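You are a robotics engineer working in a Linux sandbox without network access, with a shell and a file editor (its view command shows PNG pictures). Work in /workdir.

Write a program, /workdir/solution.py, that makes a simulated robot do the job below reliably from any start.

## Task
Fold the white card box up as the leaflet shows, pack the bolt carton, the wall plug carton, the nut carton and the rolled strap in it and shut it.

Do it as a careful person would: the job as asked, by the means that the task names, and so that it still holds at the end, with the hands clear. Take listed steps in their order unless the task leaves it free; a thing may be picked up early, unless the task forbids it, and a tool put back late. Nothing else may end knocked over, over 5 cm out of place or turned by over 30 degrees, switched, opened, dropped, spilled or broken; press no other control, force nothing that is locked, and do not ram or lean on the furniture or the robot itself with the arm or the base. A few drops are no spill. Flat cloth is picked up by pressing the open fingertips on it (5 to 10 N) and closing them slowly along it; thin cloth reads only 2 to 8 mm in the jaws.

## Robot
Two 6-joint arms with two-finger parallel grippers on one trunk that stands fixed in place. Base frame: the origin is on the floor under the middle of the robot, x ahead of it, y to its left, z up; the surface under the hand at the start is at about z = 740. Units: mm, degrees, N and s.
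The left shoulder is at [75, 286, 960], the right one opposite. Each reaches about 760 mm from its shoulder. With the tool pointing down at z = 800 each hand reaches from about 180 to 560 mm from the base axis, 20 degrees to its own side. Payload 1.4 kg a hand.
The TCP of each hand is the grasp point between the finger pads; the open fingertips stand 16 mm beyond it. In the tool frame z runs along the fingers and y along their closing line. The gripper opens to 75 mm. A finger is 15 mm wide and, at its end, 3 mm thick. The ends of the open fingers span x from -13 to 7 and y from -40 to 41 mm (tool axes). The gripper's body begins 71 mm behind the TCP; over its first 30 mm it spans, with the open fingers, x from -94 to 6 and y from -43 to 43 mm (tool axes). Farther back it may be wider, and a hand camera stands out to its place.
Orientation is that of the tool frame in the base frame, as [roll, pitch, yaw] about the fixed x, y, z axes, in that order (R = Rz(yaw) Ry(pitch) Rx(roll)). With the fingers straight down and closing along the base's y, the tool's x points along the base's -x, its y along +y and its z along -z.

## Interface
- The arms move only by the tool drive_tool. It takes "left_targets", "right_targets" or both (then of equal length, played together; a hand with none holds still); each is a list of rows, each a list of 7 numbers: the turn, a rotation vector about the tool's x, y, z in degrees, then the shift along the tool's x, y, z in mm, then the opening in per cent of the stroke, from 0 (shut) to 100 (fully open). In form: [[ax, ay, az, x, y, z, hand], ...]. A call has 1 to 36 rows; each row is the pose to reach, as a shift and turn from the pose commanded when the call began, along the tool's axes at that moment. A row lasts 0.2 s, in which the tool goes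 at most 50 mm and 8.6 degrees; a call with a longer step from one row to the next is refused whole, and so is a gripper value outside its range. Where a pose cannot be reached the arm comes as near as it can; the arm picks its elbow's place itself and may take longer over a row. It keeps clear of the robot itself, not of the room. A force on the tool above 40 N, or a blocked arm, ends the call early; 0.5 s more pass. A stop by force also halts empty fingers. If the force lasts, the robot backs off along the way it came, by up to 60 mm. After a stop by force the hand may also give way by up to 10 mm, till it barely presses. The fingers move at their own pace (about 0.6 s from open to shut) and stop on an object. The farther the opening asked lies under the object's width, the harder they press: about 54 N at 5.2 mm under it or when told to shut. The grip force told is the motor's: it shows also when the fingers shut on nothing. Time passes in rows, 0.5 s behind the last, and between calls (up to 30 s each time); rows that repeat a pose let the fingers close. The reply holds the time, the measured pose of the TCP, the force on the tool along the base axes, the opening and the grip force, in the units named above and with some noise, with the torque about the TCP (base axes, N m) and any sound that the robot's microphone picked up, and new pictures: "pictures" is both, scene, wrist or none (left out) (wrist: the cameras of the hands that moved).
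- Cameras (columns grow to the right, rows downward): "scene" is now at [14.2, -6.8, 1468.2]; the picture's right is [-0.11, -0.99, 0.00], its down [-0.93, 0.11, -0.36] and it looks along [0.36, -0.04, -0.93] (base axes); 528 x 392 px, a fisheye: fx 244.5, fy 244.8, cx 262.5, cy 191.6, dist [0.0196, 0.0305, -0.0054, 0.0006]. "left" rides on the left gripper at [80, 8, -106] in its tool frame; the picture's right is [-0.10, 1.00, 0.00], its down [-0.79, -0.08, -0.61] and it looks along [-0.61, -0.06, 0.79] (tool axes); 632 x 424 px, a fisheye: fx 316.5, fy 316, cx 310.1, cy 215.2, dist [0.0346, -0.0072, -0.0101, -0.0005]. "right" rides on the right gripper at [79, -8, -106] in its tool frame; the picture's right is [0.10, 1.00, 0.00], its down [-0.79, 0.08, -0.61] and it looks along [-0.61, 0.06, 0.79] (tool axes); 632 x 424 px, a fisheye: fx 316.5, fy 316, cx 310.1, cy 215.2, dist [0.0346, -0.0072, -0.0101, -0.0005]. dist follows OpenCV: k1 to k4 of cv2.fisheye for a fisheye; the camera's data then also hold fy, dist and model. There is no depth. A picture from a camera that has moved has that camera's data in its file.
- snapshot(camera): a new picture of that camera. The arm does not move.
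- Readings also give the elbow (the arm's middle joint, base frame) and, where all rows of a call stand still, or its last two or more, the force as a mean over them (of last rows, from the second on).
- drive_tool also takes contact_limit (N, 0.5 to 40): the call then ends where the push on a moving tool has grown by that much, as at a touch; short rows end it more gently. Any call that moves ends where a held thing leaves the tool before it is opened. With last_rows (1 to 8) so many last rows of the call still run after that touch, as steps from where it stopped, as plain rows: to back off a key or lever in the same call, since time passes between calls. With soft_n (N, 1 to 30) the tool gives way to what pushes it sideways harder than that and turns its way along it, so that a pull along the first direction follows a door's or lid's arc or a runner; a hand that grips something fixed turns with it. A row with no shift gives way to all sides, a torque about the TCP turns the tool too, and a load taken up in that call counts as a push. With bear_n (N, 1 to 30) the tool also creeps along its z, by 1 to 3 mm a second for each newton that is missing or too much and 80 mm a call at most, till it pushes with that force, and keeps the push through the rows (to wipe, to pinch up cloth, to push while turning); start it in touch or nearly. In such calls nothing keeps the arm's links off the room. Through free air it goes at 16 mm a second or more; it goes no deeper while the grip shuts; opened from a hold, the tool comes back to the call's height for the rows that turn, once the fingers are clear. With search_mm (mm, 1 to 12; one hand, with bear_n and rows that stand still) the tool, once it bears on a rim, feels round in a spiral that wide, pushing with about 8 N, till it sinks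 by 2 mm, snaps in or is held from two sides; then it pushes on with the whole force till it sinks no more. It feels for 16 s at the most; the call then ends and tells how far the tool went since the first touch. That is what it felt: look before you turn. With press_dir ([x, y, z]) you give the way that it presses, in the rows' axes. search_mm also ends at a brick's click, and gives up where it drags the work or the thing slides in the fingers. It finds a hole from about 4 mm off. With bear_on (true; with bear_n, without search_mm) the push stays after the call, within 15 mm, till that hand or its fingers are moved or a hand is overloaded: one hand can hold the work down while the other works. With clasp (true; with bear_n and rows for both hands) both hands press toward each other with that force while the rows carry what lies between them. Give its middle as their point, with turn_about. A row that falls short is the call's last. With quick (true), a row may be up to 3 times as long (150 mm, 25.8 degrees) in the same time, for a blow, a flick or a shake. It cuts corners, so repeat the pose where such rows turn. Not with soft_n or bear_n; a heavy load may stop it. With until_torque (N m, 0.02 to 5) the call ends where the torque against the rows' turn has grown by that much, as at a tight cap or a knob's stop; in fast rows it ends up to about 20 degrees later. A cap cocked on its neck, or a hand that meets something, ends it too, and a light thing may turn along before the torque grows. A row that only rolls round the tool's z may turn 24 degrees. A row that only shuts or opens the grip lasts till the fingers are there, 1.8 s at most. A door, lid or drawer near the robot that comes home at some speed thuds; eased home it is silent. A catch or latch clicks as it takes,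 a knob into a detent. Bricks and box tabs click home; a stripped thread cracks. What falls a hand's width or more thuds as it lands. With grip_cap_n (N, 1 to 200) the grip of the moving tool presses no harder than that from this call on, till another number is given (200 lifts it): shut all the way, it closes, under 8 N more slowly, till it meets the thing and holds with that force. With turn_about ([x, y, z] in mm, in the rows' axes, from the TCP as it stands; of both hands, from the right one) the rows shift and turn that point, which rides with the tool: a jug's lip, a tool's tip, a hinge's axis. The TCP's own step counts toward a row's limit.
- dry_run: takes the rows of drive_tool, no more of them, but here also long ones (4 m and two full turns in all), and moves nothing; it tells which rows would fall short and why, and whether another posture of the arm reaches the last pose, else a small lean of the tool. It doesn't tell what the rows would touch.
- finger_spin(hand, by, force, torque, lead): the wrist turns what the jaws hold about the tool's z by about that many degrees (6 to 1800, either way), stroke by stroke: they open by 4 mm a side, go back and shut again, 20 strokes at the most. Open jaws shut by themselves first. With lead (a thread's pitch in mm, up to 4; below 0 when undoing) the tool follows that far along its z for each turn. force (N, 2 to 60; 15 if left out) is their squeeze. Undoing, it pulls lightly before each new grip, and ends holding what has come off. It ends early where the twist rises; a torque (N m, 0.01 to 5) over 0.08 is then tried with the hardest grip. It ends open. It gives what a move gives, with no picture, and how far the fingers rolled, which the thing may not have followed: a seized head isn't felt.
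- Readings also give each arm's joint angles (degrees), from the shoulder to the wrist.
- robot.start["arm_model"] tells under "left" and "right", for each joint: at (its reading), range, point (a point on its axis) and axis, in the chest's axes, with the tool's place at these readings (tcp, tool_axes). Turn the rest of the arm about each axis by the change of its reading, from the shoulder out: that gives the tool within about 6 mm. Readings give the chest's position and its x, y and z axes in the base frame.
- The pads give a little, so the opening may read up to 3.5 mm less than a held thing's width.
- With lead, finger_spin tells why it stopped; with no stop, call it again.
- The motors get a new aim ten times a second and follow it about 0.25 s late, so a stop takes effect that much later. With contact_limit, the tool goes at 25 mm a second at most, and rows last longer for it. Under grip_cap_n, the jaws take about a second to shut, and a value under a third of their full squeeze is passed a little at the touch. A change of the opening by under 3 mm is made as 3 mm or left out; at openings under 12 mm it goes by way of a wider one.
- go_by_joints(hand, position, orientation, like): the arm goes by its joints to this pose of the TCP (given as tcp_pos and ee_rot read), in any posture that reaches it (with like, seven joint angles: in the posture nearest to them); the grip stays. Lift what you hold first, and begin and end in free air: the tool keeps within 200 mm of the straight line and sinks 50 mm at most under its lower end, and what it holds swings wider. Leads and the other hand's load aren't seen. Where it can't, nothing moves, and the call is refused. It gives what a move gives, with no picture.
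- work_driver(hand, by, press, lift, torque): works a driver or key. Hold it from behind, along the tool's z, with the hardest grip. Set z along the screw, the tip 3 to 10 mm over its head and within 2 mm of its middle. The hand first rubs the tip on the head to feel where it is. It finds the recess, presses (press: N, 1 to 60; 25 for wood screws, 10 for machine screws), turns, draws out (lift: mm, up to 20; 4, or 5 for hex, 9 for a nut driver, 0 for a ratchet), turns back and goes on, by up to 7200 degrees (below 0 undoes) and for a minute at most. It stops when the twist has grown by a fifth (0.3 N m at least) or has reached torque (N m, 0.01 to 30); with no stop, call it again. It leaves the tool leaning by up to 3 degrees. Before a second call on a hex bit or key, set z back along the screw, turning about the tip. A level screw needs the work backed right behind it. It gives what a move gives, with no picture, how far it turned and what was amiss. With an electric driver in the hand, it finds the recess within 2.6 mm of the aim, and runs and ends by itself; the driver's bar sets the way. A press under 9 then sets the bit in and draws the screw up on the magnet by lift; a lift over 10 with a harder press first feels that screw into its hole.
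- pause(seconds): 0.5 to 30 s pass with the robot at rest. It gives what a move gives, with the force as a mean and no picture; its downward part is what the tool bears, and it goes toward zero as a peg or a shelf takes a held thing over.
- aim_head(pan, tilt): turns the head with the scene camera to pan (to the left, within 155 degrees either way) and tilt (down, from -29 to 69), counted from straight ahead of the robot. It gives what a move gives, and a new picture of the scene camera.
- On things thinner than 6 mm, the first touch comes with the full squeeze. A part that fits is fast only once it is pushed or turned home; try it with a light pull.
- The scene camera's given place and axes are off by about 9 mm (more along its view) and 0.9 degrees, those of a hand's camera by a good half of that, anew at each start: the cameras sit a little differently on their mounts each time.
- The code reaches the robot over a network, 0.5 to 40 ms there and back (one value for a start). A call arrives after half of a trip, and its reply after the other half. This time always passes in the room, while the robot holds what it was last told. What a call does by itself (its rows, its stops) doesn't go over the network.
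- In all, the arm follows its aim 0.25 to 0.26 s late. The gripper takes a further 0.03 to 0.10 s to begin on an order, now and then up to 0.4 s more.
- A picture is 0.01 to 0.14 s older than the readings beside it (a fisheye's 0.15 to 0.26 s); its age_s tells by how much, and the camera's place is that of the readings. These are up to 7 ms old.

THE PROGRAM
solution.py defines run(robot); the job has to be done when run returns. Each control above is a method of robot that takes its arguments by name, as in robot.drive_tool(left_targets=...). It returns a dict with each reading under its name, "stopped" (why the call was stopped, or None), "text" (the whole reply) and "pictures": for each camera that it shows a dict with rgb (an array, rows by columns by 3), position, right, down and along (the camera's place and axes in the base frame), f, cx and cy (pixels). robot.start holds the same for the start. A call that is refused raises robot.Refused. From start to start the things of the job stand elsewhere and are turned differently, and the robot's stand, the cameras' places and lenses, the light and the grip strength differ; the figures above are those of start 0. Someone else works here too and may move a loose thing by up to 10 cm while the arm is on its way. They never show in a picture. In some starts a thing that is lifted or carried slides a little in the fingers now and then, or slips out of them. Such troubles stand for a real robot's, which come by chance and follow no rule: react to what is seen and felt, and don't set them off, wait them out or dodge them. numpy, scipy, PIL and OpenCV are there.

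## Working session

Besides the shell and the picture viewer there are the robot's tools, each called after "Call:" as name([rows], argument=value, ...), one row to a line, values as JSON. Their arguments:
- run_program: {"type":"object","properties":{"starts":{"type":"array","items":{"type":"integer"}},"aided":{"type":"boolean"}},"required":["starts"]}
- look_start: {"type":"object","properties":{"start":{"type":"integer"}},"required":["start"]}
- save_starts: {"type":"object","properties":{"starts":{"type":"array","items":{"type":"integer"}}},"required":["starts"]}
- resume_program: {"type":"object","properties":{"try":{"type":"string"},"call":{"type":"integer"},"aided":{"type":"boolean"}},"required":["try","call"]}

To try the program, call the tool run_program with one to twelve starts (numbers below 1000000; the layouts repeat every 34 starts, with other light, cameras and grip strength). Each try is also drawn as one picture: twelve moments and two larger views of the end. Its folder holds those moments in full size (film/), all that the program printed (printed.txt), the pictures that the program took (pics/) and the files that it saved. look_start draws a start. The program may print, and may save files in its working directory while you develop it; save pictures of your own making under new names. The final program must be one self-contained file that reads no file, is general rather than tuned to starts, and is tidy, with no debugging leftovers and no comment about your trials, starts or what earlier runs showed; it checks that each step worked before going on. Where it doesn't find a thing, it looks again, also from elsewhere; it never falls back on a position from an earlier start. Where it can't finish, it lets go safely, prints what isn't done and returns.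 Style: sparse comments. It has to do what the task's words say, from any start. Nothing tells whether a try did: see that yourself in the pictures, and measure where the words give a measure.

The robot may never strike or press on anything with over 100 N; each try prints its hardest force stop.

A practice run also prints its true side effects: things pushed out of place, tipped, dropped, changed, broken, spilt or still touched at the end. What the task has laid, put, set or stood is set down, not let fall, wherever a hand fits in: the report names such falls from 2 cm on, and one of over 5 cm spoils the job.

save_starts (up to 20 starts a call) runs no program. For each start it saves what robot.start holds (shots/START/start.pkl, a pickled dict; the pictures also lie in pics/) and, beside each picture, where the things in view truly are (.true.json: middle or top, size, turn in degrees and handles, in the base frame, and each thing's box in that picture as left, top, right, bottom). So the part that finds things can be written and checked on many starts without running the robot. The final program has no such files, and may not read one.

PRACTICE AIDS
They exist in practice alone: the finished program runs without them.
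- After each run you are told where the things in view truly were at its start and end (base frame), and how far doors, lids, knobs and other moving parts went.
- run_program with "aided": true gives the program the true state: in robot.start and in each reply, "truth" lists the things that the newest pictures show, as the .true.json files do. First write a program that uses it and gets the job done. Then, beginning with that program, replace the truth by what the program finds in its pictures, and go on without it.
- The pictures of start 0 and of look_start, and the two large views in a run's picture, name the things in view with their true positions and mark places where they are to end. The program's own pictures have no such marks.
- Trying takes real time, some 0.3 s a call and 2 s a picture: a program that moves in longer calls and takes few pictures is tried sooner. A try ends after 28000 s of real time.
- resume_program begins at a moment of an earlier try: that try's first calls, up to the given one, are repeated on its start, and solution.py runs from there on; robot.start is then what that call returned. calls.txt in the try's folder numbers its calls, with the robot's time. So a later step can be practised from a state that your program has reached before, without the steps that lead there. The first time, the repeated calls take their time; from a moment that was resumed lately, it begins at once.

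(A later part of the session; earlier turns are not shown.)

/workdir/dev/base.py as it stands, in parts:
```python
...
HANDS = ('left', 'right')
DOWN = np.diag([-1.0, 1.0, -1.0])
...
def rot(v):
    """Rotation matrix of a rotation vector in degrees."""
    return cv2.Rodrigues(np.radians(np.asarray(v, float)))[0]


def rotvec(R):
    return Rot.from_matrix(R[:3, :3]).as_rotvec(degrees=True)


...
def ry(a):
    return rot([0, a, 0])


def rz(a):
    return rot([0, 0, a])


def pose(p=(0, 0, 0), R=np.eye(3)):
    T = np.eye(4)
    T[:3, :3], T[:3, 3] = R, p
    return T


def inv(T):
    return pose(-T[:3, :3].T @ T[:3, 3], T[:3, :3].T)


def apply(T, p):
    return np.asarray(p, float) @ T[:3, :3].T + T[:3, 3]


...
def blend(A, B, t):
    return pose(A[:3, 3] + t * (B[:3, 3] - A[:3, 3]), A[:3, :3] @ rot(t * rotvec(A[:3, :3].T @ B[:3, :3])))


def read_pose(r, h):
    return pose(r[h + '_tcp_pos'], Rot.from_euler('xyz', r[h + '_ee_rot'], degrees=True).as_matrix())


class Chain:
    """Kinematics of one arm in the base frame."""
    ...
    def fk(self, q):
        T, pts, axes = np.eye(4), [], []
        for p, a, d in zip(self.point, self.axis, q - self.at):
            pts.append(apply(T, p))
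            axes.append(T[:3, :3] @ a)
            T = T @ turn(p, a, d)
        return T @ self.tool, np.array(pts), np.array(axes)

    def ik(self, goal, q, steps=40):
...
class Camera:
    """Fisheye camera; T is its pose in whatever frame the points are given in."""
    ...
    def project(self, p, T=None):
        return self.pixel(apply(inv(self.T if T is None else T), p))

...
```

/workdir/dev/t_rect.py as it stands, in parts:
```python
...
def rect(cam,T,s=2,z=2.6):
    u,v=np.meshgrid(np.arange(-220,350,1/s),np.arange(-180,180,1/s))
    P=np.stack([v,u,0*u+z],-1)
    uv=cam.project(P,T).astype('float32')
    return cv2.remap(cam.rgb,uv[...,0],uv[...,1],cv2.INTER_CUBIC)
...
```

View /workdir/pics/m.png

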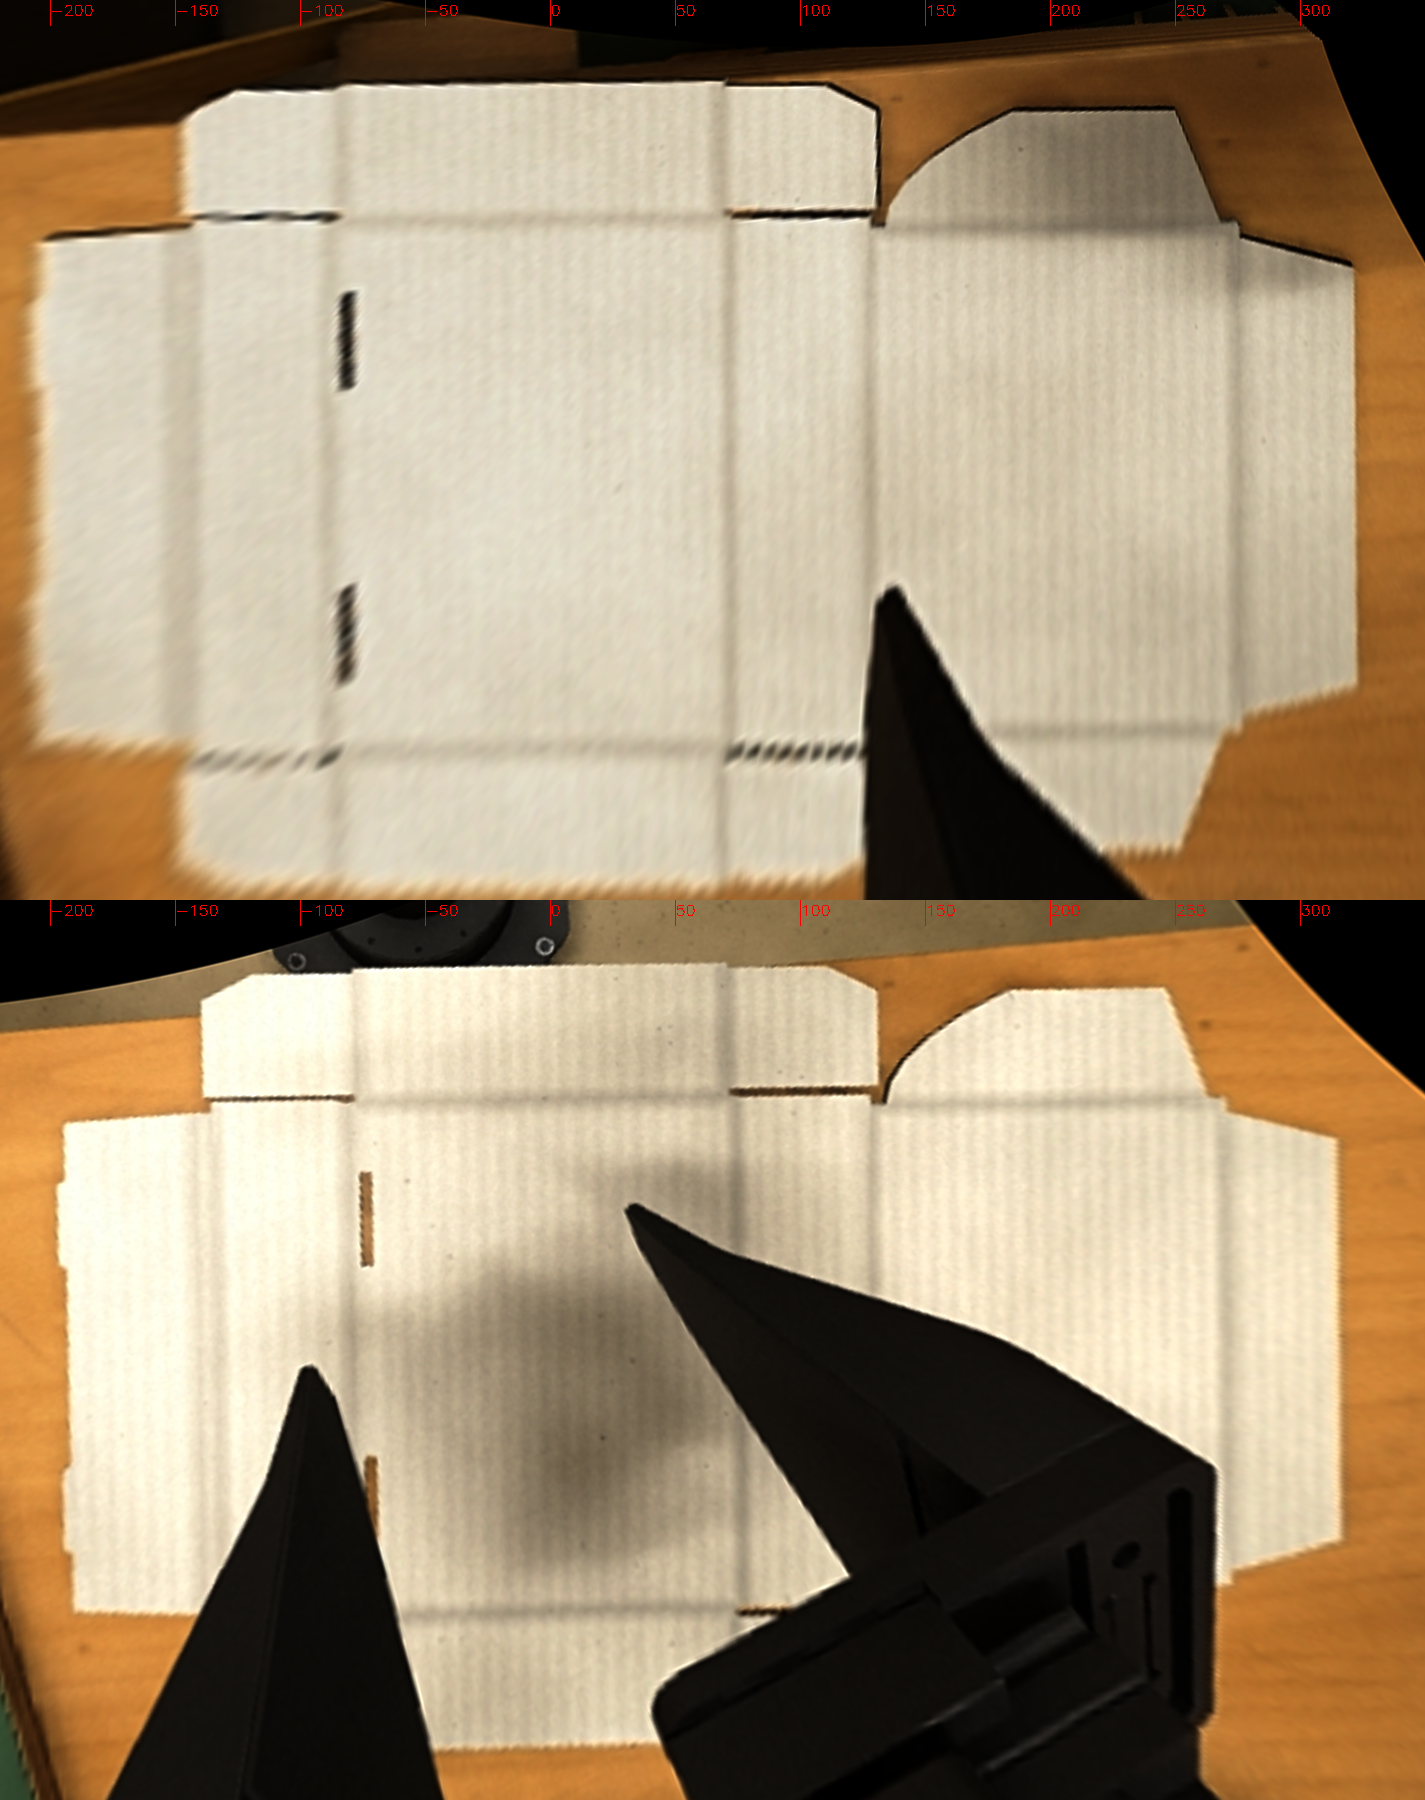

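```bash
cd /workdir; cat > dev/t_fit0.py <<'E'
import sys,pickle; sys.path.insert(0,'dev')
from base import *
from scipy.optimize import least_squares
from scipy.ndimage import map_coordinates,gaussian_filter
from t_rect import rect
half=[(0,-187.5),(40,-187.5),(41,-190),(73,-190),(74,-187.5),(96,-187.5),(98,-136),(98,-131),(103,-132),(143,-132),(153,-113),(153,-75),(154.5,-74),(154.5,74),(153,75),(153,113),(143,132),(103,132),(97,135),(110,139),(122,150),(133,166),(142,186),(142,249),(97,266),(97,273),(93,273),(81,318),(0,318)]
def samples(half,step=4):
    poly=np.array(half+[(-u,v) for u,v in half[::-1]],float)
    P,N=[],[]
    for a,b in zip(poly,np.roll(poly,-1,0)):
        l=np.linalg.norm(b-a)
        if l<8: continue
        t=(b-a)/l
        for s in np.linspace(3,l-3,max(1,int(l/step))):
            P.append([*(a+s*t),3]); N.append([t[1],-t[0],0])
    return np.array(P),np.array(N)
P,N=samples(half)
def fit(cam,T):
    im=cam.rgb.astype(float)
    g=np.log(gaussian_filter(im[...,2],0.7)+15)
    dark=cv2.dilate(cv2.morphologyEx(((im.max(2)<105)&(im[...,0]<1.25*im[...,2]+5)).astype('uint8'),cv2.MORPH_OPEN,np.ones((5,5))),np.ones((7,7)))
    T0=T.copy()
    for W in (30,20,12,6,3,3):
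        uv=cam.project(P,T); n=cam.project(P+0.5*N,T)-uv
        t=cam.project(P+0.5*np.cross([0,0,1],N),T)-uv; t/=np.linalg.norm(t,axis=1)[:,None]
        m=np.stack([t[:,1],-t[:,0]],1); m*=np.sign((m*n).sum(1))[:,None]
        s=np.arange(-W,W+.01,0.5)
        q=uv[:,None]+s[None,:,None]*m[:,None]
        val=map_coordinates(g,[q[...,1],q[...,0]],order=1,cval=np.nan)
        bad=map_coordinates(dark,[q[...,1],q[...,0]],order=0,cval=1)>0
        lin=np.exp(val)
        gr=np.nan_to_num(lin[:,:-2]-lin[:,2:])/np.nanmax(np.c_[lin,np.ones(len(lin))],axis=1)[:,None]; gr[bad[:,1:-1]]=0
        k=gr.argmax(1); i=np.arange(len(k)); ok=(gr[i,k]>0.06)&(k>0)&(k<gr.shape[1]-1)
        k=np.clip(k,1,gr.shape[1]-2)
        a,b,c=gr[i,k-1],gr[i,k],gr[i,k+1]
        off=s[k+1]+0.5*0.5*(a-c)/(a-2*b+c-1e-9)
        tgt=uv+off[:,None]*m
        def res(x):
            Tx=T0@pose(x[:3],rot(x[3:]))
            return np.r_[((cam.project(P[ok],Tx)-tgt[ok])*m[ok]).sum(1),x[:3]/10,x[3:]/3]
        x0=np.r_[(inv(T0)@T)[:3,3],rotvec(inv(T0)@T)]
        r=least_squares(res,x0,loss='cauchy',f_scale=max(0.4,W/6))
        T=T0@pose(r.x[:3],rot(r.x[3:]))
    e=r.fun[:-6]
    C=np.linalg.inv(r.jac.T@r.jac)
    return T,(np.abs(e)<1).sum(),np.median(np.abs(e)),np.sqrt(np.diag(C))
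if __name__=='__main__':
  L=pickle.load(open('runs/008_start0/log.pkl','rb'))
  B=pose([452,74,740],rz(-4.1))
  acc=0;wt=0;out=[]
  for i,l in enumerate(L):
    if l['h'] in HANDS and l['r'].get('pictures'):
        h=l['h'];c=Camera(l['r']['pictures'][h]); T,n,e,sd=fit(c,inv(B)@c.T)
        tool=read_pose(l['r'],h); true=B@T@inv(c.T)@tool
        print(i,h[0],n,round(e,2),'dp',(true[:3,3]-tool[:3,3]).round(1),'dR',rotvec(true@inv(tool)).round(1),'cmd',(tool-l['cmd'])[:3,3].round(1),rotvec(tool@inv(l['cmd'])).round(1),sd[:3].max().round(1))
        if n>60 and e<0.5:
            out.append((i,T))
            im=rect(c,T,3,3).astype(float)
            u,v=np.meshgrid(np.arange(-220,350,1/3),np.arange(-180,180,1/3)); d=np.stack([v,u,0*u],-1)-T[:3,3]
            w=(T[2,3]/np.linalg.norm(d,axis=-1)**2)**4*cv2.erode((im.max(2)>110).astype('uint8')|cv2.morphologyEx((im.max(2)>110).astype('uint8'),cv2.MORPH_CLOSE,np.ones((25,25))),np.ones((15,15)))
            acc=acc+im*w[...,None];wt=wt+w
  acc=acc+acc[::-1];wt=wt+wt[::-1]
  im=(255*(acc/(wt[...,None]+1e-30)/255)**2).astype('uint8')
  pickle.dump(out,open('dev/fits0.pkl','wb'))
  for u,v in half: cv2.circle(im,(int((v+220)*3),int((u+180)*3)),2,(0,0,255),-1)
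  cv2.imwrite('pics/m.png',im[500:,:,::-1])
E
python3 dev/t_fit0.py
```

```text
2 l 125 0.15 dp [ 4.5 11.6 -1.8] dR [ 1.3  0.8 -1.1] cmd [-1.2 -1.1  1.7] [-0.6  0.5  0.1] 1.6
3 l 238 0.14 dp [-2.3 -6.8 -2.9] dR [ 0.4  0.2 -0.1] cmd [ 3.8  2.5 -1.7] [ 1.3 -0.5  0.1] 0.6
4 l 270 0.2 dp [-2.9  0.6 -5.8] dR [ 0.8  0.1 -0.4] cmd [ 1.  -2.2  2. ] [-0.9 -0.   0.1] 0.6
5 l 206 0.17 dp [-2.   0.3 -4.8] dR [ 1.2  0.6 -0.5] cmd [ 0.4 -1.7  0.3] [-0.3 -0.1 -0.8] 1.2
6 l 267 0.22 dp [-1.6  2.3 -3.9] dR [ 1.  -0.4 -0.7] cmd [1.8 0.3 0.1] [ 0.3 -0.7  0.3] 0.7
7 l 166 0.2 dp [-1.7 -3.  -0.8] dR [ 0.5  0.1 -0.7] cmd [-0.8 -0.8 -0.8] [ 0.6 -0.4  0.3] 1.0
8 l 152 0.23 dp [-0.2  3.9 -6.7] dR [ 0.9  0.5 -0.9] cmd [-0.8  3.2  1.7] [0.3 0.5 0.6] 2.8
9 l 186 0.19 dp [-0.4  2.3 -7.1] dR [ 1.3  0.2 -0.5] cmd [ 0.4 -1.1  0.3] [-0.4 -0.4 -0.4] 1.3
10 l 248 0.2 dp [-3.1  0.6 -4. ] dR [ 0.8 -0.5 -1. ] cmd [ 2.8 -1.   0.5] [ 0.3 -1.   0.4] 0.7
11 l 278 0.15 dp [-0.3  4.4 -5.9] dR [ 1.6  0.1 -0.7] cmd [-2.6 -0.2 -2.1] [ 0.4  1.2 -0.5] 0.8
12 l 355 0.18 dp [-2.8 -1.7 -5.3] dR [ 0.4  0.3 -0.2] cmd [ 1.1  1.7 -0.8] [ 0.7 -0.   0.4] 0.5
13 l 235 0.16 dp [ 0.2  5.8 -2.5] dR [ 1.1  0.4 -0.7] cmd [-3.2 -0.5 -0.4] [-0.6  0.7  0.2] 0.4
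14 l 202 0.18 dp [-3.   1.6 -3. ] dR [ 0.8 -0.  -0.6] cmd [2.5 1.9 1.4] [ 0.3 -0.8 -0.3] 1.0
15 l 236 0.16 dp [-2.8 -1.8 -4.9] dR [ 1.   0.5 -0.5] cmd [ 2.1 -0.8  0.5] [-0.2 -0.2 -0.6] 1.2
16 l 283 0.16 dp [-1.5  5.4 -4.8] dR [ 1.   0.2 -0.3] cmd [-3.3 -1.9 -0.3] [-0.2  0.7  0.2] 0.6
17 l 385 0.18 dp [-0.3  4.9 -6.1] dR [ 1.3  0.1 -0.5] cmd [ 0.8 -2.7  0.3] [-0.5 -0.3 -0.5] 0.7
18 l 221 0.16 dp [-3.2 -1.4 -6.6] dR [ 1.3  0.4 -0.4] cmd [-0.2  2.1  0.1] [ 0.5 -0.2 -0.1] 0.9
19 l 207 0.2 dp [-3.1 -3.  -6.3] dR [ 1.   0.6 -0.5] cmd [-1.7 -0.6 -2.1] [ 0.   0.7 -0.5] 0.9
20 l 139 0.26 dp [-1.4  0.4 -4.6] dR [ 0.6  1.  -0.4] cmd [ 2.3 -1.4  2. ] [-0.5 -0.7  0.3] 1.4
21 l 144 0.26 dp [ 4.8 10.3  1. ] dR [ 1.5  0.6 -1.1] cmd [-2.8 -0.7  1. ] [-0.9  0.5  0.4] 2.1
22 l 204 0.18 dp [-3.7  1.4 -4. ] dR [ 1.1  0.4 -0.7] cmd [-3.5  1.4 -1.9] [ 0.7  0.6 -0.4] 0.9
23 l 224 0.19 dp [-2.1  1.4 -7.6] dR [ 1.1  0.1 -0.4] cmd [-0.6  0.6 -2.4] [0.4 1.  0.6] 2.3
24 l 140 0.21 dp [-2.9 -3.5 -5.4] dR [ 1.3  0.4 -0.7] cmd [1.1 0.1 1.6] [ 0.2 -0.8 -0.4] 2.3
25 l 202 0.14 dp [ 0.5  3.4 -5.2] dR [ 1.1  0.5 -0.3] cmd [ 3.2  0.6 -0.8] [ 0.2 -0.4  0.6] 1.2
29 r 353 0.15 dp [3.4 1.1 4.2] dR [-1.  -2.2  0.2] cmd [-2.5  0.1 -0.5] [ 0.2  0.6 -0. ] 0.8
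30 r 299 0.15 dp [ 4.9 -0.8  3.6] dR [-1.5 -1.6  1.1] cmd [-0.2  1.7  1.7] [0.6 0.4 0.5] 0.8
31 r 290 0.15 dp [3.5 0.9 2.9] dR [-1.3 -2.3  0.3] cmd [-2.9 -2.7  0.7] [-0.5  0.1 -0.6] 0.8
32 r 196 0.09 dp [5.6 0.2 3.6] dR [-1.6 -1.3  1.3] cmd [-0.6  2.1  1.5] [ 0.6 -0.1  0.8] 1.7
33 r 112 0.11 dp [-1.2  7.4  0.8] dR [-0.4 -1.6  2. ] cmd [1.6 1.  3.1] [ 0.4 -0.7 -0.5] 5.6
34 r 176 0.14 dp [ 3.  -1.7  1.6] dR [-2.1 -1.2  0.8] cmd [-3.  -1.5 -3.2] [-0.6  0.6  0.4] 0.5
35 r 146 0.14 dp [2.5 0.4 4.2] dR [-1.6  0.1  0.9] cmd [-1.   1.9  0.3] [0.7 0.4 0.5] 1.3
36 r 183 0.09 dp [2.8 2.4 1.2] dR [-0.4 -1.8  1.5] cmd [ 1.8 -0.1 -1.4] [ 0.2 -0.4 -0.7] 1.6
37 r 285 0.22 dp [2.  3.7 3.9] dR [-0.9 -2.4  0.4] cmd [-0.6 -2.4 -1.8] [-0.8  0.4 -0.4] 0.5
38 r 179 0.32 dp [ 4.  -1.2 -1.8] dR [-1.6 -0.7  1.8] cmd [1.  0.4 0.4] [-0.2 -0.8  0.3] 1.9
39 r 194 0.2 dp [ 4.3  2.2 -2. ] dR [-0.6 -2.5  0.9] cmd [-0.9 -2.3 -1.8] [-0.9  0.5 -0.3] 0.8
40 r 332 0.15 dp [ 4.8 -0.1 -1.2] dR [-1.5 -2.5  0.2] cmd [-1.1 -2.5 -2.9] [-0.8  0.3  0.1] 0.4
41 r 282 0.1 dp [1.9 0.3 3.9] dR [-0.4 -2.2  0.6] cmd [-1.9 -0.7 -3.4] [-0.   1.1  0. ] 1.0
42 r 331 0.19 dp [4.  2.1 3. ] dR [-1.2 -2.5  0.7] cmd [ 2.2 -0.2  0.5] [-0.2 -1.   0.4] 0.4
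43 r 308 0.11 dp [ 5.3 -2.1  0.5] dR [-1.5 -2.3  0.5] cmd [ 0.6  1.5 -1.2] [ 0.5 -0.2  0.7] 0.7
44 r 207 0.13 dp [2.6 8.8 0. ] dR [-0.3 -1.1  1.6] cmd [-1.2  1.2 -0.6] [ 1.1  0.5 -0.3] 2.0
45 r 85 0.15 dp [1.  6.  3.1] dR [ 0.  -1.5  1.8] cmd [1.9 0.  2.2] [ 0.4 -0.5 -0.5] 1.4
46 r 232 0.21 dp [ 4.6  0.6 -4.6] dR [-0.7 -2.4  1.7] cmd [-0.1 -2.4 -1.7] [-0.7 -0.2  0.6] 0.6
47 r 313 0.14 dp [ 3.5 -2.6 -0.9] dR [-1.7 -1.9  1.1] cmd [-1.6 -0.3 -1.5] [-0.2  0.5  0.6] 0.9
48 r 220 0.18 dp [0.4 5.6 1.5] dR [-0.4 -1.7  1.2] cmd [1.9 0.3 2.6] [ 0.2 -0.6 -0.5] 0.5
49 r 231 0.14 dp [ 4.5 -1.5 -4.2] dR [-1.6 -2.1  1.2] cmd [-1.1 -2.4 -4.4] [-0.7  0.2  0.1] 1.0
50 r 241 0.15 dp [2.8 4.3 2.3] dR [-0.6 -2.1  0.9] cmd [-2.4 -0.3 -2. ] [ 0.1  1.1 -0.2] 0.7
51 r 192 0.22 dp [ 1.4 -2.  -6.4] dR [-1.5 -2.   1.8] cmd [ 1.7 -1.  -1. ] [-0.4 -1.   0.6] 1.8
52 r 279 0.14 dp [ 4.   1.1 -1.6] dR [-0.8 -2.4  1.2] cmd [-2.6  0.4 -0.8] [-0.1  1.  -0.4] 0.8
```

View /workdir/pics/m.png

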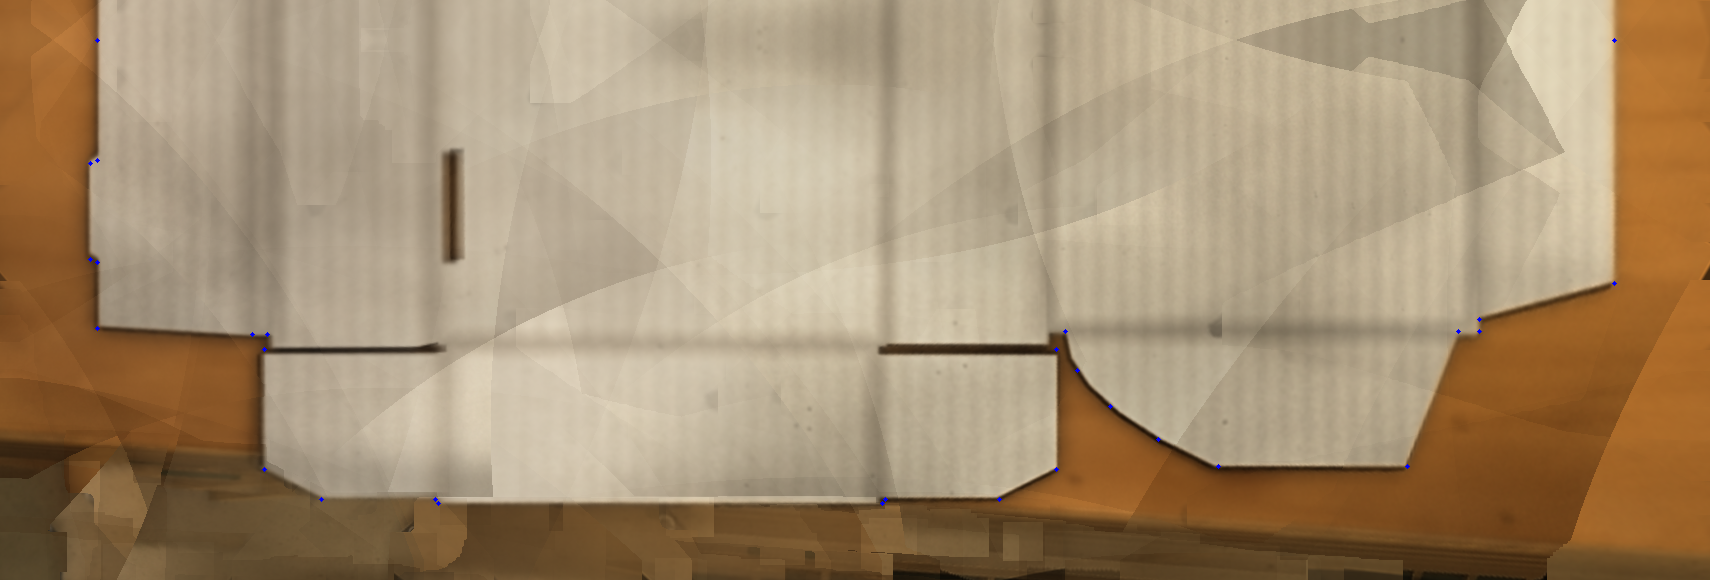

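```bash
cd /workdir; cat > dev/t_kin.py <<'E'
import sys,pickle; sys.path.insert(0,'dev')
from base import *
from scipy.optimize import least_squares
import t_fit0 as F
np.set_printoptions(suppress=True,linewidth=170,precision=2)
for run,B in (('008_start0',pose([452,74,740],rz(-4.1))),('008_start10',pose([343,126,740],rz(8)))):
 L=pickle.load(open(f'runs/{run}/log.pkl','rb'))
 for h in HANDS:
  if run.endswith('10') and h=='right': continue
  ch=Chain(L[0]['r'],h); D=[]; fkerr=[]
  prev=ch.at
  for l in L:
    if l['h']==h and l['r'].get('pictures'):
        c=Camera(l['r']['pictures'][h]); T,n,e,sd=F.fit(c,inv(B)@c.T)
        q=np.array(l['r'][h+'_joint angles'])[ch.k]; tool=read_pose(l['r'],h)
        fkerr.append((ch.fk(q)[0]-tool)[:3,3])
        if n>100 and sd[:3].max()<2.5: D.append((q,tool,inv(tool)@c.T,B@T,sd,np.sign(q-prev)))
        prev=q
  print(run,h,len(D),'fk err',np.abs(fkerr).max(0), 'mount',D[0][2][:3,3])
  def grav(q):
      T,p,a=ch.fk(q)
      m=[(1,1.2,(p[1]+p[2])/2),(2,1.0,(p[2]+p[3])/2),(3,0.4,p[4]),(4,0.4,p[5]),(5,0.6,p[5]+(T[:3,3]-p[5])*0.2)]
      return np.array([sum(np.cross(c-p[j],[0,0,-9.81e-3*w])@a[j] for k,w,c in m if k>=j) for j in range(6)])
  G=[grav(d[0]) for d in D]
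  for mode in (0,1,2,3):
    def res(x,raw=False):
      out=[]
      for (q,tool,M,C,sd,sg),g in zip(D,G):
        dq=x[:6]+(mode>0)*x[12:18]*g+(mode>1)*x[18:24]*np.tanh(g/0.1)+(mode>2)*x[27:33]*sg
        Tt=pose([x[24],x[25],0],rz(x[26]))@ch.fk(q+dq)[0]@inv(ch.fk(q)[0])@tool@M@pose(x[6:9],rot(x[9:12]))
        E=inv(Tt)@C
        if raw: out.append(np.r_[(C@inv(M))[:3,3]-(Tt@inv(M))[:3,3],rotvec(E)])
        else: out.append(np.r_[E[:3,3],rotvec(E)]/np.hypot(sd,[.3,.3,.3,.05,.05,.05]))
      return np.array(out) if raw else np.r_[np.ravel(out),x[:6]/2,x[6:9]/4,x[9:12]/.5,x[12:24]/1,x[24:26]/.4,x[26]/.1,x[27:]/1]
    r=least_squares(res,np.zeros(33),loss='soft_l1')
    print(mode,'rms',res(r.x,1).std(0),'dq',r.x[:6],'M',r.x[6:12]); 
    if mode: print('    sag',r.x[12:18],'bl',r.x[18:24],'dir',r.x[27:])
E
python3 dev/t_kin.py
```

```text
008_start0 left 23 fk err [0.64 0.61 0.49] mount [  78.74    7.93 -105.96]
0 rms [0.94 1.54 1.04 0.26 0.28 0.18] dq [-0.66 -0.3   0.79  0.38  0.57 -0.74] M [ 0.33 -3.83 -0.09 -0.26 -0.12 -0.02]
1 rms [0.91 1.43 1.01 0.19 0.27 0.17] dq [-0.61 -0.75  0.79  0.36  0.55 -0.74] M [ 0.35 -4.82  0.7  -0.28 -0.07 -0.  ]
    sag [ 0.    0.05 -0.04  0.6   0.12  0.31] bl [-0.  0.  0.  0. -0. -0.] dir [0. 0. 0. 0. 0. 0.]
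2 rms [0.9  1.48 0.95 0.17 0.27 0.15] dq [-0.59 -0.61  0.63  0.25  0.56 -0.7 ] M [ 0.49 -4.75  0.71 -0.28 -0.05 -0.01]
    sag [ 0.    0.04 -0.03  0.38 -1.94  0.  ] bl [-0.   -0.15  0.15  0.26  0.47  0.1 ] dir [0. 0. 0. 0. 0. 0.]
3 rms [0.9  1.43 0.94 0.14 0.29 0.14] dq [-0.49 -0.53  0.33  0.27  0.59 -0.75] M [ 0.6  -4.89  0.76 -0.24 -0.04  0.  ]
    sag [ 0.    0.04  0.02  0.34 -2.18 -0.05] bl [ 0.   -0.13  0.08  0.24  0.38 -0.41] dir [-0.05 -0.    0.01 -0.08 -0.19 -0.14]
008_start0 right 22 fk err [0.61 0.52 0.53] mount [  79.43   -6.88 -106.43]
0 rms [0.93 1.59 0.85 0.18 0.28 0.17] dq [ 0.34 -0.22  0.41 -0.55  1.15 -1.62] M [-0.2   1.91  3.14 -0.47 -0.43 -0.47]
1 rms [0.89 1.46 0.76 0.16 0.25 0.12] dq [ 0.26 -0.75  0.27 -0.6   1.08 -1.65] M [-0.26  1.33  3.49 -0.51 -0.42 -0.48]
    sag [0.   0.04 0.05 0.31 0.64 1.08] bl [-0.  0.  0.  0.  0.  0.] dir [0. 0. 0. 0. 0. 0.]
2 rms [0.87 1.46 0.75 0.16 0.24 0.1 ] dq [ 0.24 -0.59  0.26 -0.66  1.08 -1.64] M [-0.31  1.33  3.42 -0.52 -0.41 -0.47]
    sag [-0.    0.04  0.04  0.2   0.44  0.03] bl [-0.   -0.14  0.07  0.17  0.05  0.33] dir [0. 0. 0. 0. 0. 0.]
3 rms [0.82 1.4  0.81 0.14 0.24 0.1 ] dq [ 0.22 -0.57  0.31 -0.6   1.04 -1.7 ] M [-0.33  1.44  3.17 -0.5  -0.45 -0.47]
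    sag [-0.    0.04  0.03  0.25 -0.01  0.  ] bl [ 0.   -0.14  0.08 -0.03  0.14 -0.01] dir [-0.01  0.01  0.   -0.08 -0.05 -0.07]
008_start10 left 16 fk err [0.53 0.58 0.51] mount [  79.81    6.99 -106.56]
0 rms [2.03 2.49 1.65 0.78 0.72 0.46] dq [-0.93  0.33  0.11  0.32 -1.27 -6.12] M [ 0.17  5.17  3.23 -0.53  0.    0.17]
1 rms [1.84 2.24 1.57 0.72 0.69 0.38] dq [-1.08 -0.24  0.37  0.49 -1.35 -6.19] M [-0.19  3.8   4.37 -0.58  0.01  0.2 ]
    sag [-0.    0.03 -0.07  0.67  0.77  0.67] bl [-0.  0.  0.  0. -0. -0.] dir [0. 0. 0. 0. 0. 0.]
2 rms [1.82 2.23 1.56 0.7  0.75 0.33] dq [-1.12 -0.19  0.46  0.57 -1.31 -6.15] M [-0.31  3.67  4.23 -0.6   0.02  0.22]
    sag [-0.    0.03 -0.13  0.37 -0.81  0.06] bl [ 0.   -0.05  0.11  0.18  0.3   0.97] dir [0. 0. 0. 0. 0. 0.]
3 rms [1.94 2.5  1.54 0.69 0.67 0.33] dq [-0.9  -0.15  0.12  0.65 -1.25 -6.21] M [-0.42  3.68  4.81 -0.47 -0.03  0.17]
    sag [-0.    0.04 -0.1   0.16 -0.45  0.05] bl [-0.   -0.04  0.03  0.3   0.11  0.67] dir [ 0.05  0.    0.14  0.08 -0.18 -0.1 ]
```

```bash
cd /workdir; cat > dev/t_fr.py <<'E'
import sys,pickle; sys.path.insert(0,'dev')
from base import *
np.set_printoptions(suppress=True,linewidth=170,precision=2)
L=pickle.load(open(f'runs/008_start0/log.pkl','rb'))
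for h in ['left']:
  ch=Chain(L[0]['r'],h); pc=None
  for l in L[:20]:
    if l['h']==h:
        q=np.array(l['r'][h+'_joint angles'])[ch.k]
        qm,_=ch.ik(read_pose(l['r'],h),q); qc,_=ch.ik(l['cmd'],q)
        if pc is not None:
            qp,_=ch.ik(blend(pc,l['cmd'],0.93),q)
            print(qm-qc,np.sign(qc-qp).astype(int),l['r'][h+'_mean force'])
        pc=l['cmd']
print(L[5]['r']['text'])
E
python3 dev/t_fr.py
cat > dev/t_reach.py <<'E'
import sys,pickle; sys.path.insert(0,'dev')
from base import *
s=pickle.load(open('shots/0/start.pkl','rb'))
ch=Chain(s,'left')
for roll in (0,90,115):
  out=[]
  for tilt in (-45,-30,-20,-10,0,10,20,30,45,60,75):
    ok=[]
    q=np.array([0,30,90,60,90,0.])
    for x in range(150,900,10):
        R=ry(-tilt)@rz(roll)@DOWN
        T=pose(np.array([x,300,742])-16*R[:,2],R)
        q2,e=ch.ik(T,[0,30,90,40,90,-roll*0.9]); 
        if e>0.5: q2,e=ch.ik(T,[0,30,90,40,90,roll*0.9])
        if e<0.5 and q2[2]>10: ok.append(x-60)
    out.append(f'{tilt}:{min(ok)}-{max(ok)}' if ok else f'{tilt}:-')
  print(roll,*out)
E
python3 dev/t_reach.py
```

```text
[ 0.38  0.15 -0.2  -1.12  1.1   0.18] [-1  1  1  1 -1 -1] [0.03, 0.59, 0.5]
[-0.04 -0.01 -0.15 -0.22 -0.71  0.49] [ 1  1 -1  1  1 -1] [-1.65, -0.11, 0.12]
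[-0.03 -0.15  0.19 -0.58 -0.53 -0.74] [ 1  1 -1  1  1  1] [-1.34, 1.24, -0.24]
[ 0.08 -0.25  0.21 -0.46  0.58  0.46] [ 1  1 -1  1 -1 -1] [-1.82, 1.16, -0.01]
[ 0.26 -0.74  1.12 -1.11  0.47  0.68] [-1  1 -1  1 -1 -1] [-2.26, -0.22, 0.4]
[-0.24 -0.42  0.03  0.88  0.29  0.2 ] [ 1  1  1 -1 -1 -1] [-0.59, 0.08, 1.03]
[ 0.   -0.17  0.37 -0.7  -0.35 -0.34] [ 1  1 -1  1  1  1] [-1.7, 0.84, -0.45]
[ 0.12 -0.33  0.05 -0.69  0.58  0.68] [-1  1 -1  1 -1 -1] [-0.93, 0.09, 0.14]
[-0.01  0.42 -0.36  0.74 -0.75 -0.42] [ 1 -1  1  1  1  1] [0.77, -1.56, -0.26]
[ 0.04 -0.06 -0.01 -0.31  0.79  0.36] [-1  1 -1  1 -1 -1] [-1.06, -0.24, -0.25]
[ 0.03 -0.36  0.17  0.59 -0.71  0.56] [ 1  1 -1 -1  1 -1] [-1.0, 0.93, 0.6]
[-0.12 -0.31  0.1  -0.38  0.4  -0.49] [-1  1 -1  1 -1  1] [-1.96, 0.51, 0.32]
[-0.21  0.42 -0.35 -0.29 -0.5  -0.7 ] [ 1 -1  1  1  1  1] [1.3, -0.09, -0.01]
[ 0.36  0.03 -0.03  0.52 -0.29  0.69] [ 1  1 -1 -1  1 -1] [-1.21, 0.67, 0.42]
[ 0.18 -0.02  0.11 -0.69 -0.37 -0.21] [ 1 -1  1  1  1  1] [0.62, 0.09, 0.51]
[-0.12 -0.21  0.09  0.13  0.36 -0.45] [-1  1 -1 -1 -1  1] [-1.86, 0.34, 0.25]
[ 0.    0.35 -0.27  0.68 -0.33 -0.32] [-1 -1  1 -1  1  1] [1.54, -0.18, -0.76]
clock: 16.6
left_tcp_pos: [387.3, 195.2, 889.2]
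left_ee_rot: [-158.8, 21.7, -103.9]
left_wrist_force: [-2.0, 1.0, -0.9]
left_mean force: [-1.34, 1.24, -0.24]
left_wrist_torque: [-0.04, 0.01, -0.03]
left_opening: 0.0
left_grasp_force: 41.2
left_joint angles: [21.9, 2.4, 0.0, 125.9, 32.0, 113.0, 89.9]
left_elbow: [88.9, 288.1, 1223.9]
right_tcp_pos: [299.7, -299.3, 980.4]
right_ee_rot: [179.9, 0.0, 179.7]
right_wrist_force: [0.6, -0.1, -0.3]
right_mean force: [0.74, -0.11, -0.54]
right_wrist_torque: [0.0, -0.02, 0.0]
right_opening: 75.0
right_grasp_force: 0.1
right_joint angles: [0.0, 2.4, 0.0, 102.0, 75.5, 89.9, 0.4]
right_elbow: [91.1, -300.0, 1223.9]
left joints allow a turn about the tool's z of: [220.0, -20.0]
chest position: [0.1, -0.0, 959.9]
chest axes: [[1.0, 0.0, 0.0], [0.0, 1.0, 0.0], [0.0, 0.0, 1.0]]
head pan, tilt: [-6.5, 68.8]
0 -45:90-270 -30:90-350 -20:90-400 -10:90-440 0:90-490 10:100-530 20:150-580 30:200-620 45:260-680 60:340-730 75:490-760
90 -45:90-290 -30:90-380 -20:90-430 -10:90-480 0:90-530 10:140-570 20:180-620 30:230-660 45:280-710 60:90-740 75:110-750
115 -45:90-290 -30:90-390 -20:90-450 -10:90-500 0:110-550 10:160-590 20:210-640 30:250-670 45:90-720 60:110-750 75:190-750
```

```bash
cd /workdir; cat > dev/devlib.py <<'E'
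import pickle
np.set_printoptions(suppress=True,linewidth=170,precision=1)
DQ={'left':np.array([-0.66,-0.3,0.79,0.38,0.57,-0.74]),'right':np.array([0.34,-0.22,0.41,-0.55,1.15,-1.62])}
class Dev:
    def __init__(s,robot):
        s.robot=robot; s.r=robot.start
        s.cmd={h:read_pose(s.r,h) for h in HANDS}
        s.op={h:min(100,s.r[h+'_opening']/0.75) for h in HANDS}
        s.log=[dict(h='start',r=robot.start)]
        s.ch={h:Chain(robot.start,h) for h in HANDS}
        s.B=pose([452,74,740],rz(-4.1)); s.ang={}
    def q(s,h): return np.array(s.r[h+'_joint angles'])[s.ch[h].k]
    def true(s,h):
        q=s.q(h);c=s.ch[h]; return c.fk(q+DQ[h])[0]@inv(c.fk(q)[0])@read_pose(s.r,h)
    def tip(s,h,t=(0,0,16)): return apply(inv(s.B)@s.true(h),t)
    def rows(s,h,Ts,op,step,still):
        A=s.cmd[h]; rows=[];q=s.q(h);c=s.ch[h];prev=A
        for T in Ts:
            qq,e=c.ik(T,q+DQ[h]); 
            if e>1: print('  ik short',h,round(e,1),qq)
            q=qq-DQ[h]; G=c.fk(q)[0]; D=inv(prev)@G
            n=int(max(np.linalg.norm(D[:3,3])/step,np.linalg.norm(rotvec(D))/7))+1
            for i in range(n):
                E=inv(A)@blend(prev,G,(i+1)/n); rows.append([*rotvec(E),*E[:3,3],op])
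            prev=G
        return rows+[rows[-1]]*still,prev
    def go(s,h,Ts,op=None,step=35,still=1,say='',**k):
        if op is not None: s.op[h]=op
        if not isinstance(Ts,list): Ts=[Ts]
        rows,end=s.rows(h,Ts,s.op[h],step,still)
        if len(rows)>36 and len(Ts)>1:
            m=len(Ts)//2; s.go(h,Ts[:m],None,step,0); return s.go(h,Ts[m:],None,step,still,say,**k)
        s.r=s.robot.drive_tool(**{h+'_targets':rows},**k); s.cmd[h]=end
        t=[l for l in s.r['text'].split('\n') if 'reach' in l or 'sound' in l or 'heard' in l]
        if s.r['stopped'] or any('reach' in l for l in t): s.cmd[h]=read_pose(s.r,h)
        s.log.append(dict(h=h,cmd=end,r=s.r))
        if say or t or s.r['stopped']: print(len(s.log)-1,h[0],say,'tip',s.tip(h),'want',apply(inv(s.B)@Ts[-1],(0,0,16)),'F',np.array(s.r[h+'_wrist_force']),*t,s.r['stopped'] or '')
        return s.r
    def at(s,p,R,t=(0,0,16)): return s.B@pose(np.array(p,float)-R@t,R)
    def look(s,cams=('scene',),say=''):
        new={}
        for c in cams:
            r=s.robot.snapshot(camera=c); s.log.append(dict(h='snap',r=r,rd=s.r))
            for t in r.get('truth',[]):
                if 'now' in t: new[t['name'][15:]]=t['now']
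                if t['name']=='white card box': box=t
        s.ang.update(new)
        print('   look',say,box['centre'],box['yaw'],box['tilt'],{k:v for k,v in new.items() if abs(v)>0.5})
        return box
    def save(s): pickle.dump(s.log,open('log.pkl','wb'))
def tool(lean,az,roll):
    """lean degrees from straight down toward azimuth az; roll 0 has the camera side toward -az"""
    return rz(az)@ry(-lean)@rz(roll)@DOWN
E
cat > dev/exp2.py <<'E'
def run(robot):
    d=Dev(robot)
    robot.aim_head(pan=10,tilt=60)
    Rh=tool(35,60,0)
    d.go('left',d.at([-150,150,150],tool(30,-20,0)),op=0)
    d.go('right',d.at([30,-50,100],Rh),op=0)
    d.go('right',d.at([30,-50,15],Rh),say='above')
    for z in (6,3,0,-3,-6): d.go('right',d.at([30,-50,z],Rh),say='hold')
    R=tool(40,0,90)
    d.go('left',[d.at([-170,45,100],tool(40,0,45)),d.at([-170,45,60],R),d.at([-160,45,8],R)],say='above')
    for z in (3,0,-2): d.go('left',d.at([-160,45,z],R),say='down')
    d.look(('left',))
    for u in (-156,-152,-148,-144): d.go('left',d.at([u,45,-2],R),say='push')
    d.look(('left','right'))
    def arc(a,r=42): return d.at([-101.5-r*np.cos(np.radians(a)),45,1.5+r*np.sin(np.radians(a))],tool(40+max(0,a-60)*0.5,0,90))
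    d.go('left',[arc(a) for a in (3,6,10,15,20)],say='20'); d.look(('left',))
    prev=20
    for top in (50,90,120):
        d.go('left',[arc(a) for a in range(prev,top+1,10)],say=str(top)); d.look(('left','right'))
        prev=max(10,top-70)
        d.go('left',[arc(a) for a in range(top,prev-1,-10)],say='back'); d.look(('left',))
    robot.pause(seconds=10); d.look(('left',),'10s')
    robot.pause(seconds=30); d.look(('left',),'40s')
    d.save()
E
cat dev/base.py dev/devlib.py dev/exp2.py > solution.py
```

```text
(no output)
```

Call:
run_program(starts=[0], aided=true)

```text
start 0: the program ran to its end; ended at 78 s after 41 calls; force stops 0; side effects: fittings box is still touched; picture: runs/009_start0/film.png
truly, at the start (base frame, mm): white card box middle [452.0, 74.0, 741.0], turned -4.0 degrees; bolt carton middle [624.0, -226.0, 763.0], turned -79.0 degrees; white card box inside top [453.0, 76.0, 743.0], turned -4.0 degrees; wall plug carton middle [557.0, -260.0, 763.0], turned -79.0 degrees; nut carton middle [476.0, -225.0, 763.0], turned -79.0 degrees; rolled strap middle [431.0, -311.0, 763.0], turned -79.0 degrees; white card box left side middle [325.0, 84.0, 741.0], turned to 0.0 degrees (shut 90.0, open 0.0); white card box left front ear middle [318.0, -19.0, 741.0], turned to -0.0 degrees (shut 90.0, open 0.0); white card box left back ear middle [332.0, 186.0, 741.0], turned to 0.0 degrees (shut 90.0, open 0.0); wax tin middle [420.0, -415.0, 761.0], turned -90.0 degrees; white card box inner wall middle [441.0, -88.0, 741.0], turned to -0.0 degrees (shut 90.0, open 0.0); fittings board middle [522.0, -247.0, 746.0], turned -79.0 degrees; white card box wall top middle [443.0, -58.0, 741.0], turned to -0.0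 degrees (shut 90.0, open 0.0); white card box front wall middle [445.0, -29.0, 741.0], turned to -0.0 degrees (shut 90.0, open 0.0); wax pad middle [380.0, -488.0, 750.0], turned -90.0 degrees; white card box back wall middle [460.0, 178.0, 741.0], turned to -0.0 degrees (shut 90.0, open 0.0)
truly, at the end (base frame, mm): white card box middle [460.0, 81.0, 741.0], turned -4.0 degrees; bolt carton middle [624.0, -226.0, 763.0], turned -79.0 degrees; white card box inside top [460.0, 82.0, 743.0], turned -4.0 degrees; nut carton middle [476.0, -225.0, 763.0], turned -79.0 degrees; white card box left side middle [332.0, 90.0, 742.0], turned to 0.8 degrees (shut 90.0, open 0.0); white card box front wall middle [452.0, -22.0, 742.0], turned to 0.0 degrees (shut 90.0, open 0.0); white card box left back ear middle [339.0, 193.0, 742.0], turned to 0.0 degrees (shut 90.0, open 0.0); white card box wall top middle [450.0, -52.0, 742.0], turned to -0.0 degrees (shut 90.0, open 0.0); white card box inner wall middle [447.0, -81.0, 742.0], turned to -0.0 degrees (shut 90.0, open 0.0); white card box right front ear middle [580.0, -31.0, 742.0], turned to 0.0 degrees (shut 90.0, open 0.0); white card box right side middle [587.0, 71.0, 742.0], turned to 0.0 degrees (shut 90.0, open 0.0); white card box back wall middle [467.0, 184.0, 742.0], turned to 0.0 degrees (shut 90.0, open 0.0); white card box left front ear middle [324.0, -12.0, 742.0], turned to 0.0 degrees (shut 90.0, open 0.0); white card box left lid wing middle [358.0, 293.0, 742.0], turned to 0.0 degrees (shut 90.0, open 0.0); white card box right back ear middle [595.0, 174.0, 742.0], turned to 0.0 degrees (shut 90.0, open 0.0); white card box lid middle [474.0, 282.0, 742.0], turned to -0.0 degrees (shut 90.0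, open 0.0)
truly, parts that move: white card box left side turns from 90 (shut) to 0 (open) degrees: 0 at the start, 0 to 0.8 on the way, 0.8 at the end; white card box left front ear turns from 90 (shut) to 0 (open) degrees: -0 at the start, -0 to -0 on the way, 0 at the end; white card box left back ear turns from 90 (shut) to 0 (open) degrees: 0 at the start, 0 to 0 on the way, 0 at the end; white card box inner wall turns from 90 (shut) to 0 (open) degrees: -0 at the start, -0 to -0 on the way, -0 at the end; white card box wall top turns from 90 (shut) to 0 (open) degrees: -0 at the start, -0 to -0 on the way, -0 at the end; white card box front wall turns from 90 (shut) to 0 (open) degrees: -0 at the start, -0 to -0 on the way, 0 at the end; white card box back wall turns from 90 (shut) to 0 (open) degrees: -0 at the start, -0 to -0 on the way, 0 at the end; white card box left lid wing turns from 90 (shut) to 0 (open) degrees: 0 at the start, 0 to 0 on the way, 0 at the end
12.5 118. ]
  ik short left 4.5 [ 40.5  23.8 166.6 -44.5 112.4 118. ]
  ik short left 4.1 [ 40.3  22.2 166.5 -42.8 112.3 118. ]
  ik short left 3.5 [ 40.1  20.6 166.4 -41.1 112.2 118. ]
20 l 20 tip [-140.7   44.1   15.5] want [-141.    45.    15.9] F [ 1.2  0.6 -2.8] 
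   look  [459.0, 80.0, 741.0] -4.0 0 {'left side': 0.8}
  ik short left 3.5 [ 40.1  20.6 166.4 -41.1 112.2 118. ]
  ik short left 2.0 [ 39.6  17.8 165.8 -37.9 111.9 118. ]
22 l 50 tip [-128.5   45.4   34.2] want [-128.5   45.    33.7] F [-0.5  0.3 -1.5] 
   look  [459.0, 80.0, 741.0] -4.0 0 {'left side': 0.8}
  ik short left 2.0 [ 39.6  17.8 165.8 -37.9 111.9 118. ]
  ik short left 3.5 [ 40.1  20.6 166.4 -41.1 112.2 118. ]
  ik short left 4.5 [ 40.5  23.8 166.6 -44.5 112.4 118. ]
25 l back tip [-143.6   46.9    6.3] want [-142.9   45.     8.8] F [0.7 0.  1.5] 
   look  [459.0, 80.0, 741.0] -4.0 0 {'left side': 0.8}
  ik short left 4.5 [ 40.5  23.8 166.6 -44.5 112.4 118. ]
  ik short left 3.5 [ 40.1  20.6 166.4 -41.1 112.2 118. ]
  ik short left 2.0 [ 39.6  17.8 165.8 -37.9 111.9 118. ]
27 l 90 tip [-104.4   44.9   40.2] want [-101.5   45.    43.5] F [ 0.3 -0.5  1.9] 
   look  [459.0, 80.0, 741.0] -4.0 0 {'left side': 0.8}
  ik short left 2.0 [ 39.6  17.8 165.8 -37.9 111.9 118. ]
  ik short left 3.5 [ 40.1  20.6 166.4 -41.1 112.2 118. ]
30 l back tip [-142.7   47.    13.9] want [-141.    45.    15.9] F [ 1.1 -0.4  2.2] 
   look  [459.0, 80.0, 741.0] -4.0 0 {'left side': 0.8}
  ik short left 3.5 [ 40.1  20.6 166.4 -41.1 112.2 118. ]
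  ik short left 2.0 [ 39.6  17.8 165.8 -37.9 111.9 118. ]
  ik short left 51.5 [ 39.1  50.7 167.  -88.  121.4 106.5]
  ik short left 138.6 [ 39.1  59.7 169.4 -88.  122.6 103.5]
32 l 120 tip [-103.1   52.9   22. ] want [-80.5  45.   37.9] F [-0.6  0.2  2.2] left hand out of reach, approached as far as the arm can: row 11 (row 11: the arm would meet the robot's body; short by 22.0 mm and 3.0 degrees) 
   look  [459.0, 80.0, 741.0] -4.0 0 {'left side': 0.8}
  ik short left 138.6 [ 39.1  59.7 169.4 -88.  122.6 103.5]
  ik short left 51.5 [ 39.1  50.7 167.  -88.  121.4 106.5]
35 l back tip [-103.9   53.8   20.8] want [-128.5   45.    33.7] F [-0.6 -0.7  1.3] left hand out of reach, approached as far as the arm can: row 1 (row 1: the arm would meet the robot's body; short by 25.0 mm and 5.0 degrees) 
   look  [459.0, 80.0, 741.0] -4.0 0 {'left side': 0.8}
   look 10s [459.0, 80.0, 741.0] -4.0 0 {'left side': 0.8}
   look 40s [460.0, 81.0, 741.0] -4.0 0 {'left side': 0.8}
```

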